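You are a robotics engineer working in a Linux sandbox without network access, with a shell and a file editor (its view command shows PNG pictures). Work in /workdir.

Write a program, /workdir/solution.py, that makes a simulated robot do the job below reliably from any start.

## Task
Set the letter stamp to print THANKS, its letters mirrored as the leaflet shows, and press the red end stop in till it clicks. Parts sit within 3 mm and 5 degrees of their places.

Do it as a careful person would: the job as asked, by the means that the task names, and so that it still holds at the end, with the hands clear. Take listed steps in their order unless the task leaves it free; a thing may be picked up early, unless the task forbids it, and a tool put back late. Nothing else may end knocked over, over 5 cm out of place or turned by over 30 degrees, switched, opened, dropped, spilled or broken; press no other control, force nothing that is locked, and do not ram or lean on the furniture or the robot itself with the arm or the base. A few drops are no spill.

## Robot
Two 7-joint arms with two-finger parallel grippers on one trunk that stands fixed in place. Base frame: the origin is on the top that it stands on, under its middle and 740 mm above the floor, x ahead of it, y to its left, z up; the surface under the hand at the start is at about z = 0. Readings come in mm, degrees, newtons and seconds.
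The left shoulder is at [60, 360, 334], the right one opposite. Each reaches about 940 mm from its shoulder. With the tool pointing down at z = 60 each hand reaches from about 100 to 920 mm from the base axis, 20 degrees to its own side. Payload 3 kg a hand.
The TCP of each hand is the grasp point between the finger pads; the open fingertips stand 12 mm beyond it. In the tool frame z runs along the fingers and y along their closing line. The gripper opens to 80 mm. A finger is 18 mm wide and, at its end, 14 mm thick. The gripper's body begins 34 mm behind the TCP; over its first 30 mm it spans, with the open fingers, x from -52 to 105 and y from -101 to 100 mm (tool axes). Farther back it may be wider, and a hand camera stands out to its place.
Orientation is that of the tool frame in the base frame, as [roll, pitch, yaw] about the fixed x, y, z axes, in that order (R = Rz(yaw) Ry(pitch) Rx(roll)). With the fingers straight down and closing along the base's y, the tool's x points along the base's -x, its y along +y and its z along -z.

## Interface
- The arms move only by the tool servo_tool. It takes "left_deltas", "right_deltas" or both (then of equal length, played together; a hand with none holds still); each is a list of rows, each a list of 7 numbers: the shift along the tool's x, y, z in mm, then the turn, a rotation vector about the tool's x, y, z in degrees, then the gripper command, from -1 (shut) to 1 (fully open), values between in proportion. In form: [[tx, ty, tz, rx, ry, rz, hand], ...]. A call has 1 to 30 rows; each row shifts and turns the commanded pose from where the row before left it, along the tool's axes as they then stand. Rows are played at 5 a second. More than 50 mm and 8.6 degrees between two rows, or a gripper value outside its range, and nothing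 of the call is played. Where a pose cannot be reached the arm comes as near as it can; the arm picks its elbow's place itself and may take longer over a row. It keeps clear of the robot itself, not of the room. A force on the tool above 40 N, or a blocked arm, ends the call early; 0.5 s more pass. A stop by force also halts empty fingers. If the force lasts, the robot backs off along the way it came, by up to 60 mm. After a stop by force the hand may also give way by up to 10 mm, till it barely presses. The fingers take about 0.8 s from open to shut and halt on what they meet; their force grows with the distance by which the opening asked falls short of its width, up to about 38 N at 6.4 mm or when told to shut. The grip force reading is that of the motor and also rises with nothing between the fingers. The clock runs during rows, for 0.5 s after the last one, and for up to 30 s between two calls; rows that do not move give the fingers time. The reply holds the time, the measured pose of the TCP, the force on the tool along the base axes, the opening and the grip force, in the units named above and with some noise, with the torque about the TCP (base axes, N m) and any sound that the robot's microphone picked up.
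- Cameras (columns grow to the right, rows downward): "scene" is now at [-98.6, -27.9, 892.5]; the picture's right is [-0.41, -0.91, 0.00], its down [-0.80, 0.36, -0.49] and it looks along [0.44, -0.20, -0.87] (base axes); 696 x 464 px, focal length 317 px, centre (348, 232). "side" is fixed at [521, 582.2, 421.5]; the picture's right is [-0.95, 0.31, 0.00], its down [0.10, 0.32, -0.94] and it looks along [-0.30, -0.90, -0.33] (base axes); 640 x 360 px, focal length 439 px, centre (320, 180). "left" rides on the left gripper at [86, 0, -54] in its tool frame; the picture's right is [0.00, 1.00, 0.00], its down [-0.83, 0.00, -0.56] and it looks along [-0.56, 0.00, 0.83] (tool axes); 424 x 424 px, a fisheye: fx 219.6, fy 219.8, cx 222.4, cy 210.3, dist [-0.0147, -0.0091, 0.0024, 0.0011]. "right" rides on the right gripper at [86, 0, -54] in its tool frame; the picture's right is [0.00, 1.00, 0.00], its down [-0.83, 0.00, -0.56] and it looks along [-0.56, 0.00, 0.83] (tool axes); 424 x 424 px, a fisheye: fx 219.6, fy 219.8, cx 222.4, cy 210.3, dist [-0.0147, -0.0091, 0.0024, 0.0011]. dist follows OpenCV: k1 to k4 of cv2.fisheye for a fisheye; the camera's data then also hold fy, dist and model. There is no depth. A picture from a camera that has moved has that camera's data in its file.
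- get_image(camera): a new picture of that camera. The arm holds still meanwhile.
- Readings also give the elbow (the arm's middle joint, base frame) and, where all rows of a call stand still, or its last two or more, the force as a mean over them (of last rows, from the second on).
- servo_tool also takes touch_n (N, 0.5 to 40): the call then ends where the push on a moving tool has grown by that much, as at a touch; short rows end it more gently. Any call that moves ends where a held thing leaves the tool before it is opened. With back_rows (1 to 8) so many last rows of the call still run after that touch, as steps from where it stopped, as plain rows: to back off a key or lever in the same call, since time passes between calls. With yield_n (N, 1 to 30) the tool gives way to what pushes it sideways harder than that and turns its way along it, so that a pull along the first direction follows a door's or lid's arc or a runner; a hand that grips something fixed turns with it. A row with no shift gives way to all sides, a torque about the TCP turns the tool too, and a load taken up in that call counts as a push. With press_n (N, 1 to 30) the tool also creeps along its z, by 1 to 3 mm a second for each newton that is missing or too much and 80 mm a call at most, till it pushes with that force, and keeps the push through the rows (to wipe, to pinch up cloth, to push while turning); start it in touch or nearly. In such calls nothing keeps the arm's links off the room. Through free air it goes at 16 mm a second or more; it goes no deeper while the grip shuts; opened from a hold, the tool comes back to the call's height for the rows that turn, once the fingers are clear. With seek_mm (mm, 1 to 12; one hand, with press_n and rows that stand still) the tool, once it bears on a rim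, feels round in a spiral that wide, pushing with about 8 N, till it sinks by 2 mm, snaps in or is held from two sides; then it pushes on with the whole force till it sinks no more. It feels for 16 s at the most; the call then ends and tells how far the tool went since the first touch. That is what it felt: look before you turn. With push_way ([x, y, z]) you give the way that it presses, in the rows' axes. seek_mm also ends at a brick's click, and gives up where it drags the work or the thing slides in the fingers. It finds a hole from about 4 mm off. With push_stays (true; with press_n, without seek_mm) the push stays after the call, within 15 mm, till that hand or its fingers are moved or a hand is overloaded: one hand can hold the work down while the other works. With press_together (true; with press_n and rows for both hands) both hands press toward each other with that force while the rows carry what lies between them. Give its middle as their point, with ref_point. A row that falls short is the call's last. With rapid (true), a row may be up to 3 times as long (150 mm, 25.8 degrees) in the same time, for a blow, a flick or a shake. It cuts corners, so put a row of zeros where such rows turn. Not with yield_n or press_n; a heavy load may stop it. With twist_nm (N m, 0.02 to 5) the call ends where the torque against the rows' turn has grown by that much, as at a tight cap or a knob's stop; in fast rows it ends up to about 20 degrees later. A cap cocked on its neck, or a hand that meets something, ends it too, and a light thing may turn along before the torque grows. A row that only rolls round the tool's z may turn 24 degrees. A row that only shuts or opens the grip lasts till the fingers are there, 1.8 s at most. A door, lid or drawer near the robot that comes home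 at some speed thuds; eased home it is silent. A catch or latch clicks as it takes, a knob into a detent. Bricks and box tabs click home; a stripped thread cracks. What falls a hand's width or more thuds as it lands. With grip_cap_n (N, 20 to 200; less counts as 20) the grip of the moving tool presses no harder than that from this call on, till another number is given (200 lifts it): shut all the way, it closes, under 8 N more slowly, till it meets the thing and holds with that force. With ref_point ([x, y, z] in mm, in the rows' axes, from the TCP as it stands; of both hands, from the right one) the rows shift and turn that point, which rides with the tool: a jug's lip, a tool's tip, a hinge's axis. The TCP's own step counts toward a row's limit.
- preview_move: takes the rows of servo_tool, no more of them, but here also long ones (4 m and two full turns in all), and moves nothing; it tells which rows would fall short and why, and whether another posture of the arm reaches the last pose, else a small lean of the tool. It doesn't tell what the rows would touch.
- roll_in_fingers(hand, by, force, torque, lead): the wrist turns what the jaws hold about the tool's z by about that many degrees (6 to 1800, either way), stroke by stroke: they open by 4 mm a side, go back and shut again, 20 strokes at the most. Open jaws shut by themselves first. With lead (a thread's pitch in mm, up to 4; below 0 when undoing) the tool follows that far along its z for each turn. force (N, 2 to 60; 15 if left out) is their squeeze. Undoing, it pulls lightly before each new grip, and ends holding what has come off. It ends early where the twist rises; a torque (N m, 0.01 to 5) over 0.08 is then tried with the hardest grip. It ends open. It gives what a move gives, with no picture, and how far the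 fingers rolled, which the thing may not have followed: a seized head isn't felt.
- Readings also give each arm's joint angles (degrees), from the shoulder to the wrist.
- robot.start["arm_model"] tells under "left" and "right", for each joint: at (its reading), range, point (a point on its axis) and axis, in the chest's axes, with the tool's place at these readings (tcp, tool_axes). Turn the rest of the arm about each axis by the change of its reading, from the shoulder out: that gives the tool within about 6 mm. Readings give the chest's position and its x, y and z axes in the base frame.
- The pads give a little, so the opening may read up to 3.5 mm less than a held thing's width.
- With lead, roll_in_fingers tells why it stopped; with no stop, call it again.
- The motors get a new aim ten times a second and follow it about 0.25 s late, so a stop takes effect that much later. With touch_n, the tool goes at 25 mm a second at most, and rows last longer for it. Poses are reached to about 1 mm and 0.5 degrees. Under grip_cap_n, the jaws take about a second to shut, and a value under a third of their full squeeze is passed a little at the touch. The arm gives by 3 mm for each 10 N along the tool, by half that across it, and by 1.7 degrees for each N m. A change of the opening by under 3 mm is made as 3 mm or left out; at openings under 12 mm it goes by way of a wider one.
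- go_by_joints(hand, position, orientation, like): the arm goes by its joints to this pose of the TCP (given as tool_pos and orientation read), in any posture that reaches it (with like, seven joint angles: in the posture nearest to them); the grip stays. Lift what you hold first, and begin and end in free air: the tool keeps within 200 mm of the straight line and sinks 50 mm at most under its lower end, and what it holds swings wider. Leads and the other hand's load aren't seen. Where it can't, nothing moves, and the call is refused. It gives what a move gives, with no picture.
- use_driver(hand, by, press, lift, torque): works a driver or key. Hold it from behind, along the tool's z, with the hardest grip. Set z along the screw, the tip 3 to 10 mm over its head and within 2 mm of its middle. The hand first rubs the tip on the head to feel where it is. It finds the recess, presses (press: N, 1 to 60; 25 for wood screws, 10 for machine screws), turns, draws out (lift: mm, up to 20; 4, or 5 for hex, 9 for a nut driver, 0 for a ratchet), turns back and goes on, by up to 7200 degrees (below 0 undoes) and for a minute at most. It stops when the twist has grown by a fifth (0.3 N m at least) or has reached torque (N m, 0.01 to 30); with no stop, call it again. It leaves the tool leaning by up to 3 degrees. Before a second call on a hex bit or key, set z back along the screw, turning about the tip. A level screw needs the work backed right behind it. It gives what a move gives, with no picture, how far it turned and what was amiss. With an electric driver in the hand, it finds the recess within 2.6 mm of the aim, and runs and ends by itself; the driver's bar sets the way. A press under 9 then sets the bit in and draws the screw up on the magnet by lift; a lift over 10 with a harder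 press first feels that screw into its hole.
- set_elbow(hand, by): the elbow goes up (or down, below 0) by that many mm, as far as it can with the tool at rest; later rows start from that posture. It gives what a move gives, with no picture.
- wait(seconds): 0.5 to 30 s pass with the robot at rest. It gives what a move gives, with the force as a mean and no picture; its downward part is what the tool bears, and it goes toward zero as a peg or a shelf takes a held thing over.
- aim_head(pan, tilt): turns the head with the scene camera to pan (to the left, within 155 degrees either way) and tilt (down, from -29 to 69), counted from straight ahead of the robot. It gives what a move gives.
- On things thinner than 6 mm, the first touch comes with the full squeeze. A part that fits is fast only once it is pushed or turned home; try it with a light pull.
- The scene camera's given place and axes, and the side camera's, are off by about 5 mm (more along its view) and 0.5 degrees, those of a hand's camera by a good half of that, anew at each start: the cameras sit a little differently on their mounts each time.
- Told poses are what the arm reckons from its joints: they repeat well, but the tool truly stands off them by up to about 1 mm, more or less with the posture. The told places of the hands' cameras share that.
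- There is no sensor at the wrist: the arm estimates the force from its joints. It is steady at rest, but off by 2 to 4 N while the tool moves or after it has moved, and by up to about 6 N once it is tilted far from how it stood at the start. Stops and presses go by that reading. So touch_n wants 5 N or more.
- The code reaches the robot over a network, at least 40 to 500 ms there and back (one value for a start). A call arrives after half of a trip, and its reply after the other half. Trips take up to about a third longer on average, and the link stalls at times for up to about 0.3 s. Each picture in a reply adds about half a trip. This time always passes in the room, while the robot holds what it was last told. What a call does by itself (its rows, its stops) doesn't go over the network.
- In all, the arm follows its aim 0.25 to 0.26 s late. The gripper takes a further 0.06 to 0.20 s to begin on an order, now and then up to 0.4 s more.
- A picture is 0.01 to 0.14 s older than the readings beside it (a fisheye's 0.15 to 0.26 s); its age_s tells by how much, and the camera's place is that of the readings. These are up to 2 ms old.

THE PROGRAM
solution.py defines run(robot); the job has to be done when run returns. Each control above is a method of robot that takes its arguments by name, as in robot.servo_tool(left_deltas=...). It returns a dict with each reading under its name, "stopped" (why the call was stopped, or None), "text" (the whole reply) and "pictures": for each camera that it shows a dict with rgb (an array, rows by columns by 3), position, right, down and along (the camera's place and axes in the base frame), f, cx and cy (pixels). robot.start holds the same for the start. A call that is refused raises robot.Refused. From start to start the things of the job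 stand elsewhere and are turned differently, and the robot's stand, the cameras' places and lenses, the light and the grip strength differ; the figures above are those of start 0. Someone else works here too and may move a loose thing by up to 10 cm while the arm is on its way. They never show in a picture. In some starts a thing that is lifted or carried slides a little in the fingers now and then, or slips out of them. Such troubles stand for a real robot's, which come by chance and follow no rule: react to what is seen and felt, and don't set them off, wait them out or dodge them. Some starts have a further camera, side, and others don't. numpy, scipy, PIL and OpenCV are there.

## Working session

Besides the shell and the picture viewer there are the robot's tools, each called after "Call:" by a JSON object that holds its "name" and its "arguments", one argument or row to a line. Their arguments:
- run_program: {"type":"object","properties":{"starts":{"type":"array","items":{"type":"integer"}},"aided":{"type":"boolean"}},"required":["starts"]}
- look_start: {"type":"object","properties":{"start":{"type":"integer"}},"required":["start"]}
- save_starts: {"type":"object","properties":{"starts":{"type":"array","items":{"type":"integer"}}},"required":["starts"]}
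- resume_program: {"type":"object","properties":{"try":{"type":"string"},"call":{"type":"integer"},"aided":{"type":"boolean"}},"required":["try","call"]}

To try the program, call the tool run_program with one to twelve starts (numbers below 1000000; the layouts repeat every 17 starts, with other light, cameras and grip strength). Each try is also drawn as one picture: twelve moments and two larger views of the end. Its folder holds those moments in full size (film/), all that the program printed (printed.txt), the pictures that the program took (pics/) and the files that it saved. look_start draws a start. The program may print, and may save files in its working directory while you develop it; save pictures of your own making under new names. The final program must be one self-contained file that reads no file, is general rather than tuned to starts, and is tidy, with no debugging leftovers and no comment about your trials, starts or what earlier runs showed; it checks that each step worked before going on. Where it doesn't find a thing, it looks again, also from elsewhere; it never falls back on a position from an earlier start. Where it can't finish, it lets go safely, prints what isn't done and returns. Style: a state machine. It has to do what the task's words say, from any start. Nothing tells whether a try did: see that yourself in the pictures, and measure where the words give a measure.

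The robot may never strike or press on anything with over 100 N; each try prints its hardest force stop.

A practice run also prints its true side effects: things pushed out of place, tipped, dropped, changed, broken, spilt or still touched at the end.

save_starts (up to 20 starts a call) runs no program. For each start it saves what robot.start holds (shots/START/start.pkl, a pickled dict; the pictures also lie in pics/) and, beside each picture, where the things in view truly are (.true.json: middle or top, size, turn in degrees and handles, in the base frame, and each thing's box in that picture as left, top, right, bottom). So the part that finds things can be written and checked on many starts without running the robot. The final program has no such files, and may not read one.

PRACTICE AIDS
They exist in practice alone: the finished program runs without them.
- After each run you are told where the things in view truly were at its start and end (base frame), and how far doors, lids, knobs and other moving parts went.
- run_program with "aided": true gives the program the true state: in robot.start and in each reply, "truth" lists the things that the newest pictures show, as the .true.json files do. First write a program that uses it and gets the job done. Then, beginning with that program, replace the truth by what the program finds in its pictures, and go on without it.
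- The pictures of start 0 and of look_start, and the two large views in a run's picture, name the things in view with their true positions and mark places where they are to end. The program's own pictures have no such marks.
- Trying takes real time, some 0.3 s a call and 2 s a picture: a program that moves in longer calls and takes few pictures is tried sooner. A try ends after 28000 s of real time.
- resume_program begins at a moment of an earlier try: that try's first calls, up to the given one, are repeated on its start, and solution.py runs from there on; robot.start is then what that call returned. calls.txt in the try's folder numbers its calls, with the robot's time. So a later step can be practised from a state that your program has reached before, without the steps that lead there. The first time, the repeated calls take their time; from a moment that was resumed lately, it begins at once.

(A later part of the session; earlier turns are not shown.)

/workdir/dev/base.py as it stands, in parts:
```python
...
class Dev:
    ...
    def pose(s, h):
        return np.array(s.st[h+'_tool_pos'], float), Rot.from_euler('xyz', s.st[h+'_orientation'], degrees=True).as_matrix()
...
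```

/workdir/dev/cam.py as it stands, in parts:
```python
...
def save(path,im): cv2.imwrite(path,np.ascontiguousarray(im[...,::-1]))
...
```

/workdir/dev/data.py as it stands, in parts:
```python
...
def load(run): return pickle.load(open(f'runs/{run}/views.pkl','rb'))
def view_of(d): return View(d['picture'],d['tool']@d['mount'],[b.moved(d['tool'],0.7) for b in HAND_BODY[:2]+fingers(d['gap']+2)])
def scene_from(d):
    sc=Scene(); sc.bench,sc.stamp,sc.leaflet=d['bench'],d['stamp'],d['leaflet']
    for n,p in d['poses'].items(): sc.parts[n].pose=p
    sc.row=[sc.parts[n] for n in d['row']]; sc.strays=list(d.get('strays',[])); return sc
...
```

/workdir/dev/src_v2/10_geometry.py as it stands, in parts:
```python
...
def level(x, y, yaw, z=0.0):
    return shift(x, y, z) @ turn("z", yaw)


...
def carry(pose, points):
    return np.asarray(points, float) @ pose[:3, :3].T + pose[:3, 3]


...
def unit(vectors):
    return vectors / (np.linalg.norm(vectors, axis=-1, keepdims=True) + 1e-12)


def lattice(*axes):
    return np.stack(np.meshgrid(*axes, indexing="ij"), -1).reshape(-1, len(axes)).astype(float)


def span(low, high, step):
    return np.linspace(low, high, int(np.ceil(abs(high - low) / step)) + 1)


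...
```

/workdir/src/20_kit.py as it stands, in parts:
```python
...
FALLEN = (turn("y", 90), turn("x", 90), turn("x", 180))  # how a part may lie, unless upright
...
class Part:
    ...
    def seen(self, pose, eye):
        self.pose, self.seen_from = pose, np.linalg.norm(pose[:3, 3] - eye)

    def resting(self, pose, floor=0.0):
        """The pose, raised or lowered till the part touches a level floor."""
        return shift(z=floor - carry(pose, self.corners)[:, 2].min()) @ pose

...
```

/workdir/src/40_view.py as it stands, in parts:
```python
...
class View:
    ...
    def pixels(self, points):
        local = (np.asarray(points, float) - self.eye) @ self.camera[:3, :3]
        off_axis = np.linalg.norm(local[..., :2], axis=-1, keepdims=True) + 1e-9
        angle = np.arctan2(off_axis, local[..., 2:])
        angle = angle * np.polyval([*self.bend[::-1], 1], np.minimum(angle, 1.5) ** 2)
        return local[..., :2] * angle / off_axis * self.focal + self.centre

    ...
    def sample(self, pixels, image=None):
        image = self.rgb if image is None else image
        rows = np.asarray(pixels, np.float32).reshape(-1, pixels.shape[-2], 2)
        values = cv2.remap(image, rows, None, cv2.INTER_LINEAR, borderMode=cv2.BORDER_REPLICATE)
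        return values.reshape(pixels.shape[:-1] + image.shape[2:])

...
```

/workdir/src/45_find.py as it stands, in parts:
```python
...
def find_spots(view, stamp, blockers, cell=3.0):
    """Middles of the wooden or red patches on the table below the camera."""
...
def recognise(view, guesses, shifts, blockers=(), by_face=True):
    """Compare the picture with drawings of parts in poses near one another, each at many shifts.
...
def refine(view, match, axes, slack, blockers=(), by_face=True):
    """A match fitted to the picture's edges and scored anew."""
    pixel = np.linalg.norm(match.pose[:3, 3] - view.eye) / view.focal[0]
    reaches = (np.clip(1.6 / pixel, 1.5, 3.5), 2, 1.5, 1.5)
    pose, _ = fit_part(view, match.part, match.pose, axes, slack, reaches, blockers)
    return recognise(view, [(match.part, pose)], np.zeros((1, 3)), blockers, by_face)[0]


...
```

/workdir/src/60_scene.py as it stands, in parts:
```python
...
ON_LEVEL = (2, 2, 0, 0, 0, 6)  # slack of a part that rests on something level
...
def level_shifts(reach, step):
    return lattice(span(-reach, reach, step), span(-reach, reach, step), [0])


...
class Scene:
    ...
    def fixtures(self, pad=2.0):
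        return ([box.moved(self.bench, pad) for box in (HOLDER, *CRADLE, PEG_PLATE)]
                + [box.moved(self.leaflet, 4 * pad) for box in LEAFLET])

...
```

```bash
cd /workdir && cat src/80_job.py; cat dev/hooks.py; cat dev/build.sh; cat dev/data.py
```

```text
# ---------------------------------------------------------------- the job

class State(Enum):
    CALIBRATE = auto()
    FIND_STAMP = auto()
    SURVEY = auto()
    CHOOSE = auto()
    SEARCH = auto()
    APPROACH = auto()
    GRIP = auto()
    CARRY = auto()
    SET_DOWN = auto()
    AIM = auto()
    LOWER = auto()
    CLOSE_UP = auto()
    CHECK_ROW = auto()
    PRESS = auto()
    INSPECT = auto()
    RECOVER = auto()
    WITHDRAW = auto()
    DONE = auto()


class Job:
    """The state machine: each state is a method that returns the next state."""

    MOST_SETBACKS = 16
    MOST_STEPS = 300
    TOUCH = 10.0
    HARDEST_PRESS = 32.0
    SLOT_DEPTH = RIM - SLOT_FLOOR
    # Places for the camera: in the base frame to find the stamp, then in the bench's frame.
    FIRST_LOOKOUTS = ((290, -100), (290, -30), (330, 120), (200, -150), (300, 300))
    SURVEY_LOOKOUTS = ((-200, -30), (0, -30), (200, -30))
    MORE_LOOKOUTS = ((0, -200), (200, -170), (-200, -190), (-200, 130), (0, 90), (200, 90),
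                     (280, 0), (-320, 0), (-300, 280), (280, 260))

    def __init__(self, robot):
        self.scene = Scene()
        self.hands = Hands(robot, self.scene)
        self.wanted = [self.scene.parts[name] for name in (*WORD, STOP)]
        self.plan = None
        self.hold = None  # the tool's pose in the frame of the part that it holds
        self.way_out = None  # a clear pose straight back from where the hand is at work
        self.last_seen = None  # where a part that has gone missing was last
        self.misses = 0  # how often the part in hand has not gone into the slot
        self.clicked = False
        self.faults = ["the stamp is not inspected"]

    def run(self):
        state, setbacks = State.CALIBRATE, 0
        for step in itertools.count():
            if state is State.DONE:
                break
            if step > self.MOST_STEPS or setbacks > self.MOST_SETBACKS:
                state = State.WITHDRAW
            try:
                state = getattr(self, state.name.lower())()
            except Setback as setback:
                print(f"{state.name}: {setback}")
                setbacks += 1
                state = State.DONE if state is State.WITHDRAW else State.RECOVER
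        faults = [f"the {part.title} is not set" for part in self.wanted[len(self.scene.row):]]
        faults += [] if self.clicked else ["the end stop has not clicked"]
        if faults or self.faults:
            print(f"Not done: {'; '.join(faults or self.faults)}.")
        else:
            print(f"Done: the stamp is set to {WORD} and its end stop has clicked.")

    @property
    def arm(self):
        return self.hands.working

    @property
    def next_part(self):
        return self.wanted[len(self.scene.row)]

    @property
    def load(self):
        """The box of the part in hand, in the tool's frame."""
        return self.plan.part.bounds.moved(inverse(self.hold))

    def look_at_table(self, point, height):
        view = self.hands.look_from((*point[:2], height))
        if view:
            self.scene.notice(view)
        return view

    def check_hold(self):
        if not self.arm.holding:
            raise Setback(f"the {self.plan.part.title} has slipped out")

    def in_slot_by(self, x, z):
        """The tool's pose that has the part in hand x along and z above its place."""
        return self.scene.stamp @ shift(x, 0, z) @ self.plan.part.place() @ self.hold

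    def leave(self):
        """Back out of where the hand is at work."""
        self.arm.go(self.way_out, speed=60)
        self.way_out = None

    def let_go(self):
        self.arm.open_to(self.plan.put.opening)
        self.hold = None
        self.leave()

    # -- the states

    def calibrate(self):
        for arm in self.hands.arms.values():
            for _ in range(3):
                mount, share = find_mount(arm.picture(), arm.gap)
                if share > 0.6:
                    arm.mount = mount
                    break
        self.arm.go(shift(z=max(0, 360 - self.arm.tool[2, 3])) @ self.arm.aim)
        return State.FIND_STAMP

    def find_stamp(self):
        scene, views = self.scene, []
        for x, y in self.FIRST_LOOKOUTS:
            scene.bench = None
            view = self.hands.look_from((x, y, 430), headings=(180, 210, 150))
            if not view:
                continue
            views.append(view)
            bench, score = find_holder(views, ((120, 620), (-700, 600)))
            if score < 0.6:
                continue
            scene.bench = bench if bench[0, 1] > 0 else bench @ turn("z", 180)
            view = self.hands.look_from((*bench[:2, 3], 400))
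            if not view:
                continue
            views.append(view)
            bench, share = fit_holder(view, scene.bench, (5, 5, 0, 0, 0, 3), (5, 3, 2, 1.5))
            leaflet, score = find_leaflet(views, bench)
            if share > 0.7 and score > 0.5:
                scene.bench, scene.stamp = bench, orient_holder(view, bench)
                scene.leaflet = leaflet
                return State.SURVEY
        raise Setback("the holder and the leaflet were not found")

    def survey(self):
        for x, y in self.SURVEY_LOOKOUTS:
            self.look_at_table(carry(self.scene.bench, (x, y, 0)), 290)
        return State.CHOOSE

    def choose(self):
        if self.scene.row == self.wanted:
            return State.INSPECT if self.clicked else State.PRESS
        part = self.next_part
        if part.pose is None:
            return State.SEARCH
        self.plan = plan_for(self.hands, part)
        if self.plan is None:
            self.last_seen, part.pose = part.pose[:3, 3], None
            raise Setback(f"no grip reaches the {part.title}")
        return State.APPROACH

    def search(self):
        """Look at whatever has not been made out yet, then from ever more places."""
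        scene, part = self.scene, self.next_part
        lookouts = [carry(scene.bench, (x, y, 0))
                    for x, y in self.SURVEY_LOOKOUTS + self.MORE_LOOKOUTS]
        if self.last_seen is not None:
            lookouts = sorted([self.last_seen, *lookouts],
                              key=lambda point: np.linalg.norm(point - self.last_seen))
        visited = []
        while part.pose is None:
            strays = [stray for stray in scene.strays
                      if all(np.linalg.norm(stray - point) > 25 for point in visited)]
            if strays:
                visited.append(min(strays, key=lambda p: np.linalg.norm(p - self.arm.tool[:3, 3])))
                self.look_at_table(visited[-1], 170) or self.look_at_table(visited[-1], 240)
            elif lookouts:
                self.look_at_table(lookouts.pop(0), 260)
            else:
                raise Setback(f"the {part.title} was not found")
        return State.CHOOSE

    def approach(self):
        """Hover over the part, and see that it still lies there and the way down is free."""
        scene, plan, part = self.scene, self.plan, self.plan.part
        self.hands.work_with(plan.side)
        self.arm.open_to(plan.pick.opening)
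        self.hands.travel(self.arm, plan.pick.posture)
        view = self.arm.look()
        self.last_seen, part.seen_from = plan.pose[:3, 3], np.inf
        scene.notice(view)
        if part.pose is not None and part.seen_from == np.inf:
            scene.find_again(view, part)
        if part.pose is None or part.seen_from == np.inf:
            if part.pose is not None:
                self.arm.shunned.append(plan.pick.hover)
            part.pose = None
            scene.notice(view)
            return State.CHOOSE
        pose = min((part.pose @ twin for twin in part.twins), key=lambda p: apart(p, plan.pose)[1])
        distance, angle = apart(pose, plan.pose)
        pick = distance < 10 and angle < 15 and Planner(self.hands, part, tight=True).station(
            plan.side, pose, plan.grip, self.arm.joints, leeway=1.0)
        if not pick:
            return State.CHOOSE
        self.plan = plan._replace(pose=pose, pick=pick)
        return State.GRIP

    def grip(self):
        arm, part, pick = self.arm, self.plan.part, self.plan.pick
        arm.open_to(pick.opening)
        self.way_out = pick.hover
        arm.go(between(pick.tool, pick.hover, min(1, 45 / apart(pick.tool, pick.hover)[0])),
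               speed=70)
        arm.go(pick.tool, speed=25, touch=self.TOUCH)
        arm.open_to(0)
        if not 2 * part.body.half.min() - 4 < arm.gap < self.plan.grip.width + 3:
            raise Setback(f"the fingers missed the {part.title}")
        hold = inverse(self.plan.pose) @ arm.tool
        self.hold = hold @ shift(y=inverse(hold)[1, 3])  # the fingers centre the part
        part.pose, self.misses = None, 0
        self.leave()
        return State.CARRY

    def carry(self):
        self.check_hold()
        self.hands.travel(self.arm, self.plan.put.posture, [self.load])
        self.check_hold()
        return State.AIM if self.plan.rest is None else State.SET_DOWN

    def set_down(self):
        arm, part, put = self.arm, self.plan.part, self.plan.put
        self.way_out = put.hover
        arm.go(between(put.tool, put.hover, min(1, 30 / apart(put.tool, put.hover)[0])), speed=70)
        arm.move(put.tool, speed=15, touch=self.TOUCH)
        self.check_hold()
        self.let_go()
        part.pose, part.seen_from = self.plan.rest, np.inf
        return State.CHOOSE

    def aim(self):
        """Over the slot, see how the part sits in the fingers and where the slot is."""
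        arm, plan = self.arm, self.plan
        view = arm.look()
        self.check_hold()
        hold = find_hold(view, plan.part, arm.tool, self.hold)
        if hold is None:
            raise Setback(f"the {plan.part.title} is not seen between the fingers")
        self.hold = hold
        self.scene.follow_stamp(view, [self.load.moved(arm.tool, 1.0)])
        put = Planner(self.hands, plan.part, tight=True).station(
            plan.side, self.scene.stamp @ plan.part.place(), plan.grip._replace(hold=hold),
            arm.joints, leeway=1.0)
        if put is None or apart(put.tool, plan.put.tool)[1] > 15:
            raise Setback(f"the {plan.part.title} has slid too far in the fingers")
        self.plan = plan._replace(put=put)
        return State.LOWER

    def lower(self):
        """Lower the part into the slot: a letter short of its place, the stop's peg in its hole."""
        arm, part = self.arm, self.plan.part
        pads = carry(self.hold, PAD_CORNERS)
        over_rim = self.SLOT_DEPTH + 2.5
        lowest = max(0.5, self.SLOT_DEPTH - HALF_HEIGHT + 1 - pads[:, 2].min())
        x = -3 - self.scene.slack() - max(0, pads[:, 0].max() - part.width / 2)
        x = max(x, -3.5) if part.name == STOP else x
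        self.way_out, arm.heard = self.in_slot_by(x, Planner.SLOT_LIFT), ""
        arm.go(self.in_slot_by(x, 36), speed=40)
        arm.take_bearings()
        if not arm.move(self.in_slot_by(x, over_rim), speed=20, touch=self.TOUCH):
            if part.name == STOP:
                x = 0.0
                arm.move(self.in_slot_by(x, over_rim), speed=5, touch=self.TOUCH)
            arm.move(self.in_slot_by(x, lowest), speed=8, touch=15)
        self.check_hold()
        pose = arm.tool @ inverse(self.hold)
        if pose[2, 3] > RIM + HALF_HEIGHT - 3.5:
            self.leave()
            self.misses += 1
            if self.misses < 3:
                return State.AIM
            raise Setback(f"the {part.title} does not go into the slot")
        if part.name != STOP:
            return State.CLOSE_UP
        part.pose = pose
        self.let_go()
        return State.CHECK_ROW

    def close_up(self):
        """Slide the letter up to the row, with the pads kept behind its front."""
        arm, part = self.arm, self.plan.part
        overhang = carry(self.hold, PAD_CORNERS)[:, 0].max() - part.width / 2 + 1
        if overhang > 0:
            pose, back = arm.tool @ inverse(self.hold), -(overhang + 1.5) * self.scene.stamp[:3, 0]
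            arm.open_to(self.plan.put.opening)
            arm.go(shift(*back) @ arm.aim, speed=10)
            arm.open_to(0)
            self.check_hold()
            self.hold = inverse(pose) @ arm.tool
        height = (arm.aim @ inverse(self.hold))[2, 3] - SLOT_FLOOR - HALF_HEIGHT
        self.way_out = self.in_slot_by(0, Planner.SLOT_LIFT)
        arm.move(self.in_slot_by(1.0, height), speed=5, touch=self.TOUCH)
        part.pose = arm.tool @ inverse(self.hold)
        self.let_go()
        return State.CHECK_ROW

    def check_row(self):
        scene, part = self.scene, self.plan.part
        view = self.arm.look()
        scene.follow_stamp(view)
        pose = scene.find_in_slot(view, part)
        self.last_seen, part.pose = carry(scene.stamp @ part.place(), (0, 0, 0)), pose
        if pose is None:
            raise Setback(f"the {part.title} is not seen in the slot")
        distance, angle = apart(pose, scene.stamp @ part.place())
        if distance > 3 or angle > 5:
            raise Setback(f"the {part.title} sits {distance:.0f} mm and {angle:.0f} degrees off")
        scene.row.append(part)
        print(f"The {part.title} is in the slot.")
        return State.CHOOSE

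    def press(self):
        """Press the stop down with the shut fingers, harder and harder till it clicks."""
        scene, stop = self.scene, self.scene.parts[STOP]
        sounds = self.arm.heard

        def fingertips_at(height, heading):
            return (scene.stamp @ stop.place() @ shift(-4, 0, HALF_HEIGHT + height)
                    @ downward(heading, 0) @ shift(z=-PAD_CORNERS[:, 2].max()))

        hover = self.hands.go_to_any([fingertips_at(40, heading) for heading in (0, 180)], 45)
        if hover is None:
            raise Setback("no hand reaches the end stop")
        arm, heading = self.arm, 0 if hover[:3, 0] @ scene.stamp[:3, 0] > 0 else 180
        scene.follow_stamp(arm.look())
        arm.open_to(0)
        self.way_out, arm.heard = hover, sounds
        arm.go(fingertips_at(14, heading), speed=25, touch=self.TOUCH, rest=2)
        unloaded = arm.force[2]
        for height in [9, 5, *range(2, -20, -2)]:
            stopped = arm.move(fingertips_at(height, heading), speed=6, rest=2)
            push, proud = arm.force[2] - unloaded, arm.tool[2, 3] - fingertips_at(0, heading)[2, 3]
            self.clicked = proud < 2.5 and ("snap" in arm.heard or "click" in arm.heard)
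            if stopped or (self.clicked and push > 10) or push > (
                    self.HARDEST_PRESS if proud < 8 else 15):
                break
        self.leave()
        if not self.clicked:
            if proud > 2.5:
                scene.row.pop().pose[2, 3] += proud
            raise Setback(f"the end stop stands {proud:.0f} mm proud and has not clicked")
        return State.INSPECT

    def inspect(self):
        """See from above that every part sits in its place."""
        scene, doubted = self.scene, self.wanted
        for x in (0, 40, -40):
            view = doubted and self.hands.look_from(carry(scene.stamp, (x, 0, 240)))
            if view and scene.follow_stamp(view):
                poses = [(part, scene.find_in_slot(view, part)) for part in doubted]
                doubted = [part for part, pose in poses if pose is None or np.any(
                    np.greater(apart(pose, scene.stamp @ part.place()), (3, 5)))]
        self.faults = [f"the {part.title} is not seen in its place" for part in doubted]
        return State.WITHDRAW

    def recover(self):
        """Back away, and have a part that is still in the fingers set down on the table."""
        arm = self.arm
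        if self.hold is not None and not arm.holding:
            self.hold, self.last_seen = None, arm.tool[:3, 3]
        if self.hold is None and arm.holding:
            arm.open_to(arm.gap + 8)
        way_out, self.way_out = self.way_out, None
        if way_out is not None:
            arm.move(way_out, touch=20)
        if self.hold is None:
            return State.FIND_STAMP if self.scene.leaflet is None else State.CHOOSE
        plan, tilt = self.plan, tilt_of(self.plan.pick.tool)
        for put, rest in Planner(self.hands, plan.part).places(
                arm.side, plan.grip, tilt, tilt, arm.tool[:3, 3], arm.joints):
            self.plan = plan._replace(put=put, rest=rest)
            return State.CARRY
        raise Setback(f"there is no room to set the {plan.part.title} down")

    def withdraw(self):
        """Leave nothing in the fingers, and the hand clear of the table's things."""
        if self.recover() is State.CARRY:
            self.carry()
            self.set_down()
        if self.scene.bench is not None:
            self.hands.travel(self.arm, PARKED)
        return State.DONE


def run(robot):
    Job(robot).run()


# ---- development only
import pickle, time, traceback
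np.set_printoptions(suppress=True, precision=1, linewidth=200)
_LOG = open('trace.txt', 'w'); _VIEWS = []; _JOB = []
def _say(*a): print(*a, file=_LOG, flush=True)
def _fmt(T): return f'{T[:3,3]}{rotation_vector(T)}'
_n0 = Arm._note
def _note(self, reply):
    r = _n0(self, reply); J = _JOB[0]
    h = ' '.join(l for l in reply['text'].splitlines() if 'heard' in l)
    if h: h += str([k for k in reply if 'heard' in k or 'sound' in k])
    t = self.tool; rel = carry(inverse(J.scene.stamp), t[:3,3]) if J.scene.stamp is not None else t[:3,3]
    _say(f"   #{_CALLS[0]} t{reply['time']:.0f} {self.side[0]} {t[:3,3]} rel{rel} h{heading_of(t):.0f} t{tilt_of(t):.0f} gap{self.gap:.1f} F{self.force} q{self.joints.round().astype(int).tolist()}", h, ('STOP ' + r) if r else '')
    return r
Arm._note = _note
_l0 = Arm.look
def _look(self):
    pics = []; p0 = self.picture
    def grab():
        pics.append(p0()); return pics[-1]
    self.picture = grab
    v = _l0(self); del self.picture; J = _JOB[0]
    _VIEWS.append(dict(call=_CALLS[0], picture=pics[0], tool=self.tool, mount=self.mount, gap=self.gap, side=self.side, hold=J.hold, part=J.plan and J.plan.part.name,
        bench=J.scene.bench, stamp=J.scene.stamp, leaflet=J.scene.leaflet, poses={n: None if p.pose is None else p.pose.copy() for n, p in J.scene.parts.items()}, row=[p.name for p in J.scene.row], state=_STATE[0],
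        joints={s: a.joints for s, a in J.hands.arms.items()}, strays=list(J.scene.strays)))
    _say(f'   look {len(_VIEWS)-1} (call {_CALLS[0]})'); return v
Arm.look = _look
_STATE = ['']; _CALLS = [0]
def _wrap(name):
    f = getattr(Job, name)
    def g(self):
        _STATE[0] = name; _say(name.upper(), f'cpu{time.process_time():.0f}')
        try: r = f(self)
        except Setback as e: _say('  SETBACK', e); raise
        if name == 'choose' and r is State.APPROACH:
            p = self.plan; _say('  plan', p.part.name, p.side, 'stage' if p.rest is not None else 'slot', 'tilt', round(tilt_of(p.pick.tool)), p.pose[:3,3], round(heading_of(p.pose)), 'up', p.pose[2,:3], '->', p.put.tool[:3,3], round(tilt_of(p.put.tool)))
        if name in ('survey', 'search'): _say('  known', {n: (*p.pose[:3,3].round().tolist(), round(heading_of(p.pose))) for n, p in self.scene.parts.items() if p.pose is not None and p not in self.scene.row}, 'strays', self.scene.strays)
        return r
    setattr(Job, name, g)
for _s in State:
    if _s is not State.DONE: _wrap(_s.name.lower())
_s0 = Scene.find_in_slot
def _fis(self, view, part):
    p = _s0(self, view, part); _say('  inslot', part.name, None if p is None else _fmt(inverse(self.stamp @ part.place()) @ p)); return p
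Scene.find_in_slot = _fis
_h0 = find_hold
def find_hold(view, part, tool, hold):
    h = _h0(view, part, tool, hold)
    _say('  hold change', part.name, None if h is None else _fmt(hold @ inverse(h))); return h
_f0 = fit_holder
def fit_holder(view, stamp, *a):
    r = _f0(view, stamp, *a); _say('  holder', r[0][:3,3], f'{heading_of(r[0]):.2f} share {r[1]:.2f}'); return r
_r0 = refine
def refine(*a, **k):
    m = _r0(*a, **k)
    if _STATE[0] not in ('survey', 'search', 'approach'): _say(f'    refine {m.part.name} {a[1].score:.2f}->{m.score:.2f}')
    return m
class _Counting:
    def __init__(self, robot): self._r = robot
    def __getattr__(self, k):
        v = getattr(self._r, k)
        if not callable(v) or k == 'Refused': return v
        def g(*a, **kw):
            _CALLS[0] += 1
            try: return v(*a, **kw)
            except self._r.Refused as e: _say('   REFUSED', k, str(e)[:120]); raise
        return g
def run(robot):
    job = Job(_Counting(robot)); _JOB.append(job)
    try: job.run()
    finally: pickle.dump(_VIEWS, open('views.pkl', 'wb'))
#!/bin/sh
# build.sh [final]
cd /workdir
cat src/*.py > solution.py
[ "$1" = final ] || cat dev/hooks.py >> solution.py
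python3 -m py_compile solution.py && wc -l solution.py
import sys,pickle,glob; sys.path.insert(0,'dev')
from cam import tile,save,grid
for f in sorted(glob.glob('src/*.py')): exec(compile(open(f).read(),f,"exec"))
np.set_printoptions(suppress=True,precision=2,linewidth=200)
def toolpose(st,s):
    T=shift(*st[s+'_tool_pos']); T[:3,:3]=Rotation.from_euler('xyz',st[s+'_orientation'],True).as_matrix(); return T
def screens_(tool,gap): return [b.moved(tool,1.5) for b in HAND_BODY[:2]+fingers(gap)]
MOUNTS=pickle.load(open('dev/mounts.pkl','rb'))
RUNS=['005_start14','005_start3','005_start7']
def views():
    for run in RUNS:
        T,log=pickle.load(open(f'runs/{run}/log.pkl','rb'))
        for tag,s,p,st in log:
            tool=toolpose(st,s); yield run,T,tag,s,View(p,tool@MOUNTS[run,s],screens_(tool,80)),tool
def rect(v,pose,w,h,res):
    u,vv=np.meshgrid((np.arange(int(w/res))+.5)*res-w/2,(np.arange(int(h/res))+.5)*res-h/2)
    return v.sample(v.pixels(carry(pose,np.stack([u,-vv,0*u],-1))))
def u8(im): return np.clip(im,0,255).astype(np.uint8)
def load(run): return pickle.load(open(f'runs/{run}/views.pkl','rb'))
def view_of(d): return View(d['picture'],d['tool']@d['mount'],[b.moved(d['tool'],0.7) for b in HAND_BODY[:2]+fingers(d['gap']+2)])
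def scene_from(d):
    sc=Scene(); sc.bench,sc.stamp,sc.leaflet=d['bench'],d['stamp'],d['leaflet']
    for n,p in d['poses'].items(): sc.parts[n].pose=p
    sc.row=[sc.parts[n] for n in d['row']]; sc.strays=list(d.get('strays',[])); return sc
def fmt(T): return f'{T[:3,3]}{rotation_vector(T)}'
```

View /workdir/start0/pics/000_scene.png

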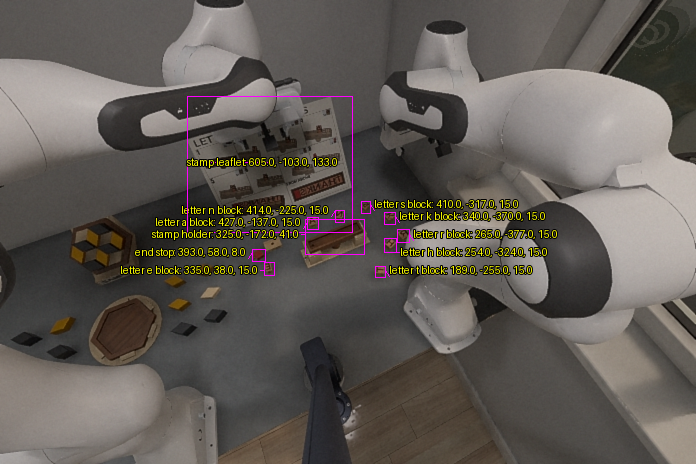

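```bash
cd /workdir; ls runs | tail -20; cat dev/showviews.py dev/t16.py; ls runs/010_start200
```

```text
005_start7
006_start9
007_start102
007_start103
007_start106
007_start112
008_start103
009_start102
010_start200
010_start201
010_start202
010_start203
010_start204
010_start205
010_start206
010_start207
010_start208
010_start209
010_start210
010_start211
import sys,pickle; sys.path.insert(0,'dev')
import numpy as np, cv2
from PIL import Image
run,out=sys.argv[1],sys.argv[2]; idx=list(map(int,sys.argv[3:]))
V=pickle.load(open(f'runs/{run}/views.pkl','rb'))
ims=[]
for i in idx:
    im=np.ascontiguousarray(np.asarray(V[i]['picture']['rgb'])[::-1,::-1]); sc=1.5 if len(idx)>2 else 2
    im=cv2.resize(im,None,fx=sc,fy=sc,interpolation=cv2.INTER_CUBIC)
    cv2.putText(im,f"{i} {V[i]['state']} {V[i]['part']}",(5,20),0,0.6,(255,255,0),2); ims.append(im)
c=min(3,len(ims))
while len(ims)%c: ims.append(0*ims[0])
Image.fromarray(np.vstack([np.hstack(ims[k:k+c]) for k in range(0,len(ims),c)])).save(out)
exec(open('dev/data.py').read())
from PIL import Image
run=sys.argv[1]; P=np.array(list(map(float,sys.argv[2:5]))); V=load(run); ims=[]
for i in range(int(sys.argv[5]),int(sys.argv[6])):
    d=V[i]; v=view_of(d)
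    if not v.shows(P[None],scene_from(d).fixtures())[0]: continue
    dist=np.linalg.norm(P-v.eye)
    if dist>380: continue
    way=unit(P-v.eye); right=unit(np.cross(way,[0,0,1.])); 
    s=np.linspace(-30,30,260); g=P+s[None,:,None]*right+s[:,None,None]*np.cross(way,right)
    im=np.ascontiguousarray(u8(v.sample(v.pixels(g),np.asarray(d['picture']['rgb'],np.float32))))
    cv2.putText(im,f"{i} d{dist:.0f} el{np.degrees(np.arcsin(-way[2])):.0f}",(5,20),0,0.6,(255,255,0),2); ims.append(im)
c=6
while len(ims)%c: ims.append(0*ims[0])
Image.fromarray(np.vstack([np.hstack(ims[k:k+c]) for k in range(0,len(ims),c)])).save(sys.argv[7])
calls.txt
film
film.png
pics
printed.txt
solution.py
trace.txt
views.pkl
```

```bash
cd /workdir && python3 dev/t16.py 010_start200 396 -301 12 8 40 v/a.png; python3 dev/t16.py 010_start210 308 -432 12 10 40 v/b.png; python3 - <<'E'
from PIL import Image
a=Image.open('/workdir/v/a.png');b=Image.open('/workdir/v/b.png');print(a.size,b.size)
c=Image.new('RGB',(a.size[0],min(a.size[1],520)+min(b.size[1],520)));c.paste(a,(0,0));c.paste(b,(0,min(a.size[1],520)));c.save('/workdir/v/c.png')
E
```

```text
(1560, 1300) (1560, 780)
```

View /workdir/v/c.png

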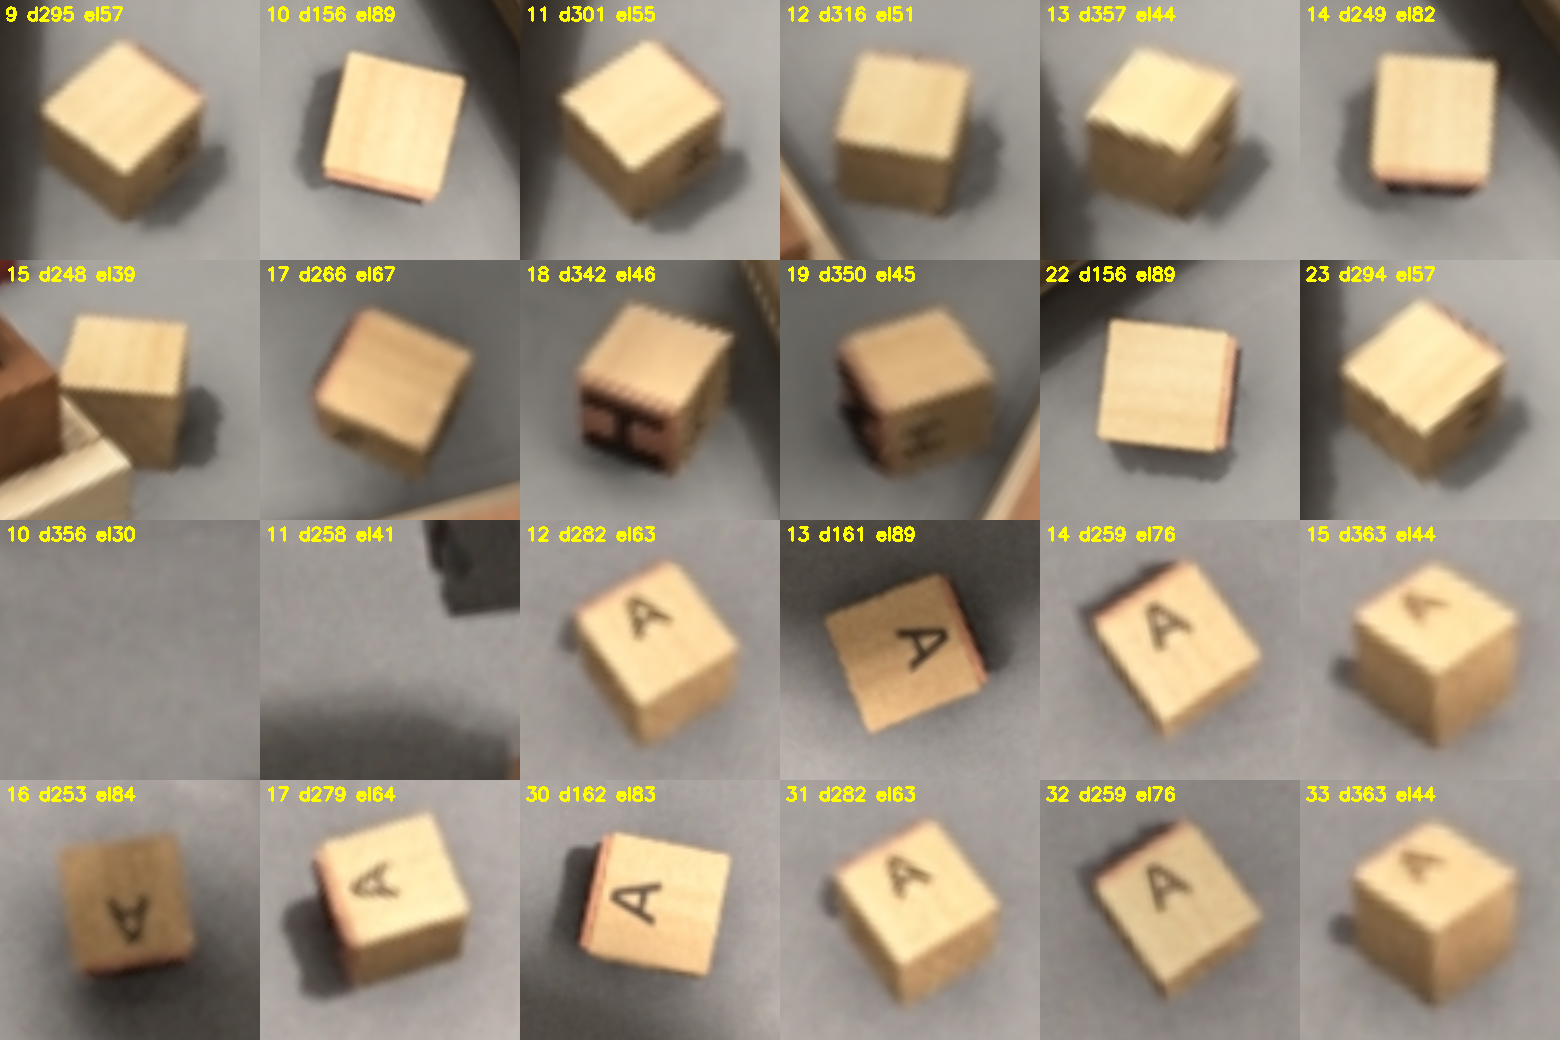

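```bash
cd /workdir && cat > dev/t24.py <<'E'
exec(open('dev/data.py').read())
import time
for run,name,P,idx in (('010_start200','H',(396,-301,12),(9,10,14,17,22,23)),('010_start210','A',(308,-432,12),(12,13,14,16,17,30,32))):
    V=load(run)
    for i in idx:
        d=V[i]; v=view_of(d); sc=scene_from(d); fx=sc.fixtures()
        spots=find_spots(v,sc.bench,fx); 
        if not len(spots): continue
        spot=min(spots,key=lambda s:np.linalg.norm(s-P))
        part=sc.parts[name]; t=time.time()
        g=[(part,part.resting(level(*spot[:2],yaw)@rest)) for rest in FALLEN for yaw in range(0,360,10)]
        ms=recognise(v,g,level_shifts(9,1.5),fx,by_face=False)
        out=[];seen=[]
        for m in ms:
            key=(np.abs(m.pose[2,:3]).argmax(), m.pose[:3,2].copy())
            if any(k[0]==key[0] and (k[1]@key[1]>0.8) for k in seen): continue
            seen.append(key)
            r=refine(v,m,np.eye(4),ON_LEVEL,fx,by_face=False)
            out.append(f"{'xyz'[key[0]]} {np.degrees(np.arctan2(r.pose[1,2],r.pose[0,2])):.0f} {m.score:.2f}>{r.score:.2f}")
            if len(out)==1: p0=r.pose[:3,3]
            if len(out)==5: break
        print(run[-3:],i,f'd{np.linalg.norm(spot-v.eye):.0f} el{unit(v.eye-spot)[2]:.2f}',p0.round(1),' | '.join(out),f'{time.time()-t:.1f}s')
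E
python3 dev/t24.py; grep -A12 -i "truly\|end" runs/010_start200/printed.txt | head -20
python3 - <<'E'
import json,glob,numpy as np
lo=[]
for k in range(17):
    T=json.load(open(sorted(glob.glob(f'/workdir/shots/{k}/**/*scene.true.json',recursive=True))[0]))
    if k==0: print(str(T)[:400])
E
```

```text
200 9 d295 el0.83 [ 394.1 -302.2   12. ] x 49 0.96>0.95 | y 49 0.96>0.95 | z -41 0.95>0.93 | y 139 0.95>0.92 | x 139 0.95>0.92 0.2s
200 10 d156 el1.00 [ 394.4 -301.8   17. ] z -42 0.95>0.96 | x 48 0.95>0.94 | y 48 0.94>0.94 | y -42 0.93>0.93 | x -132 0.92>0.94 0.2s
200 14 d249 el0.99 [ 393.8 -302.3   12. ] x 48 0.95>0.95 | z -43 0.95>0.93 | x -132 0.94>0.86 | y 49 0.94>0.94 | y 138 0.91>0.84 0.2s
200 17 d266 el0.92 [ 393.8 -301.4   13. ] y 48 0.96>0.94 | x 49 0.96>0.92 | y -42 0.94>0.93 | y -133 0.93>0.91 | z -42 0.93>0.84 0.2s
200 22 d156 el1.00 [ 394.9 -302.2   17. ] z -42 0.95>0.96 | x 48 0.94>0.94 | y 48 0.93>0.93 | y -42 0.92>0.91 | x -132 0.92>0.93 0.2s
200 23 d296 el0.84 [ 394.  -302.1   12. ] x 49 0.95>0.93 | y 50 0.95>0.94 | y 139 0.95>0.93 | x 139 0.95>0.93 | z -41 0.93>0.93 0.2s
210 12 d282 el0.89 [ 305.6 -429.9   13. ] x -42 0.96>0.95 | y -42 0.96>0.95 | x -132 0.94>0.92 | y -132 0.94>0.92 | z -43 0.93>0.93 0.2s
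210 13 d161 el1.00 [ 306.  -430.6   13. ] x -42 0.90>0.90 | y -42 0.90>0.90 | x 138 0.88>0.87 | y 138 0.88>0.87 | z -42 0.87>0.80 0.2s
210 14 d259 el0.97 [ 305.9 -433.6   13. ] x -42 0.98>0.91 | y -41 0.98>0.92 | z -44 0.95>0.93 | x -132 0.95>0.93 | y -132 0.95>0.93 0.2s
210 16 d252 el0.99 [ 306.  -431.3   13. ] y -41 0.96>0.95 | x -41 0.95>0.95 | x 139 0.93>0.88 | y 139 0.93>0.88 | x -131 0.89>0.83 0.2s
210 17 d281 el0.89 [ 305.7 -431.4   13. ] x -43 0.93>0.91 | y -42 0.93>0.91 | x 139 0.91>0.83 | y 139 0.91>0.83 | x -133 0.89>0.80 0.2s
210 30 d162 el0.99 [ 305.4 -430.8   13. ] x -41 0.90>0.90 | y -41 0.90>0.90 | z -43 0.89>0.81 | x 138 0.88>0.88 | y 138 0.88>0.88 0.2s
210 32 d259 el0.97 [ 305.7 -433.4   13. ] x -41 0.97>0.90 | y -42 0.97>0.91 | z -45 0.94>0.93 | x -132 0.94>0.92 | y -132 0.94>0.92 0.2s
Not done: the letter H is not set; the letter A is not set; the letter N is not set; the letter K is not set; the letter S is not set; the end stop is not set; the end stop has not clicked.
{'time_s': 0.0, 'things': [{'name': 'letter t block', 'centre': [189.0, -255.0, 15.0], 'size': [20.0, 26.0, 29.0], 'yaw': -29.0, 'tilt': 0, 'foot_top_z': [0.0, 29.0], 'box': [375, 266, 385, 277]}, {'name': 'letter h block', 'centre': [254.0, -324.0, 15.0], 'size': [24.0, 26.0, 29.0], 'yaw': -157.0, 'tilt': 0, 'foot_top_z': [0.0, 29.0], 'box': [384, 238, 396, 252]}, {'name': 'letter a block', 'cent
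```

```bash
cd /workdir && cat > dev/t25.py <<'E'
exec(open('dev/data.py').read())
for run,name,P,idx in (('010_start200','H',(396,-301,12),(9,10,14,17,22,23)),('010_start210','A',(308,-432,12),(12,13,14,16,17,30,32))):
    V=load(run)
    for i in idx:
        d=V[i]; v=view_of(d); sc=scene_from(d); fx=sc.fixtures()
        spots=find_spots(v,sc.bench,fx); spot=min(spots,key=lambda s:np.linalg.norm(s-P))
        part=sc.parts[name]
        g=[(part,part.resting(level(*spot[:2],yaw)@rest)) for rest in FALLEN[:2] for yaw in range(0,360,10)]
        m=recognise(v,g,level_shifts(9,1.5),fx,by_face=False)[0]
        c=m.pose[:3,3].copy(); top=2*c[2]; c[2]=top; a=np.degrees(np.arctan2(m.pose[1,2],m.pose[0,2]))
        print(run[-3:],i,f'd{np.linalg.norm(spot-v.eye):.0f}',end=' ')
        for k in range(4):
            F=level(*c[:2],a+90*k,top)
            prof=[v.sample(v.pixels(carry(F,lattice([r],span(-7,7,1),[0]))),v.hue).mean() for r in range(8,20)]
            if k==0: print(np.round(np.array(prof)*100).astype(int),end=' ')
            else: print(round(max(prof)*100),end=' ')
        print()
E
python3 dev/t25.py
python3 - <<'E'
import json,glob,numpy as np
for k in range(17):
    T=json.load(open(sorted(glob.glob(f'/workdir/shots/{k}/**/*scene.true.json',recursive=True))[0]))['things']
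    H=[t for t in T if 'holder' in t['name']][0]['centre']
    P=np.array([[-(t['centre'][1]-H[1]),t['centre'][0]-H[0]] for t in T if 'block' in t['name'] or 'stop' in t['name']])
    print(k,len(P),P.min(0),P.max(0),end=' ;')
E
```

```text
200 9 d295 [-12 -11  -8  -5  -2   0   2   2   2   1   1   1] 1 -7 -6 
200 10 d156 [-16 -16 -15 -13  -7   1   7   5   2   1   0   0] 1 1 2 
200 14 d249 [-13 -13 -12 -10  -7  -2   3   7   9   6   3   1] 2 1 2 
200 17 d266 [-12 -12 -11  -9  -6  -2   2   5   5   3   1   0] -9 -1 -1 
200 22 d156 [-13 -13 -13 -12  -7   1   6   6   2   0   0   0] 1 1 3 
200 23 d296 [-16 -15 -13 -10  -6  -2   1   2   2   2   2   1] 1 -7 -6 
210 12 d282 [-13 -12  -9  -6  -3   1   3   4   4   3   3   2] 0 -8 2 
210 13 d161 [-11 -12 -12 -12 -10  -5   3   9   7   1  -1  -1] -1 1 0 
210 14 d259 [-12 -13 -12  -9  -6  -1   3   6   6   4   2   1] 1 2 2 
210 16 d252 [-14 -14 -12  -9  -5   1   6   8   6   2  -1  -2] 0 0 0 
210 17 d281 [-16 -16 -16 -14 -10  -5   1   6   8   8   6   5] -9 1 0 
210 30 d162 [-12 -12 -13 -14 -12  -6   3  10  12   6   2   2] 0 2 1 
210 32 d259 [-13 -13 -12 -10  -7  -3   2   5   6   5   3   2] 2 2 2 
0 9 [-230. -136.] [205. 102.] ;1 9 [-210. -147.] [205. 118.] ;2 9 [-210. -108.] [328.  28.] ;3 9 [-244. -180.] [220. 108.] ;4 9 [-272. -225.] [205. 102.] ;5 9 [-250. -199.] [205. 113.] ;6 9 [-286. -205.] [206. 135.] ;7 9 [-233. -157.] [265. 107.] ;8 9 [-262. -133.] [205.  68.] ;9 9 [-266. -163.] [205. 117.] ;Traceback (most recent call last):
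  File "<stdin>", line 4, in <module>
IndexError: list index out of range
```

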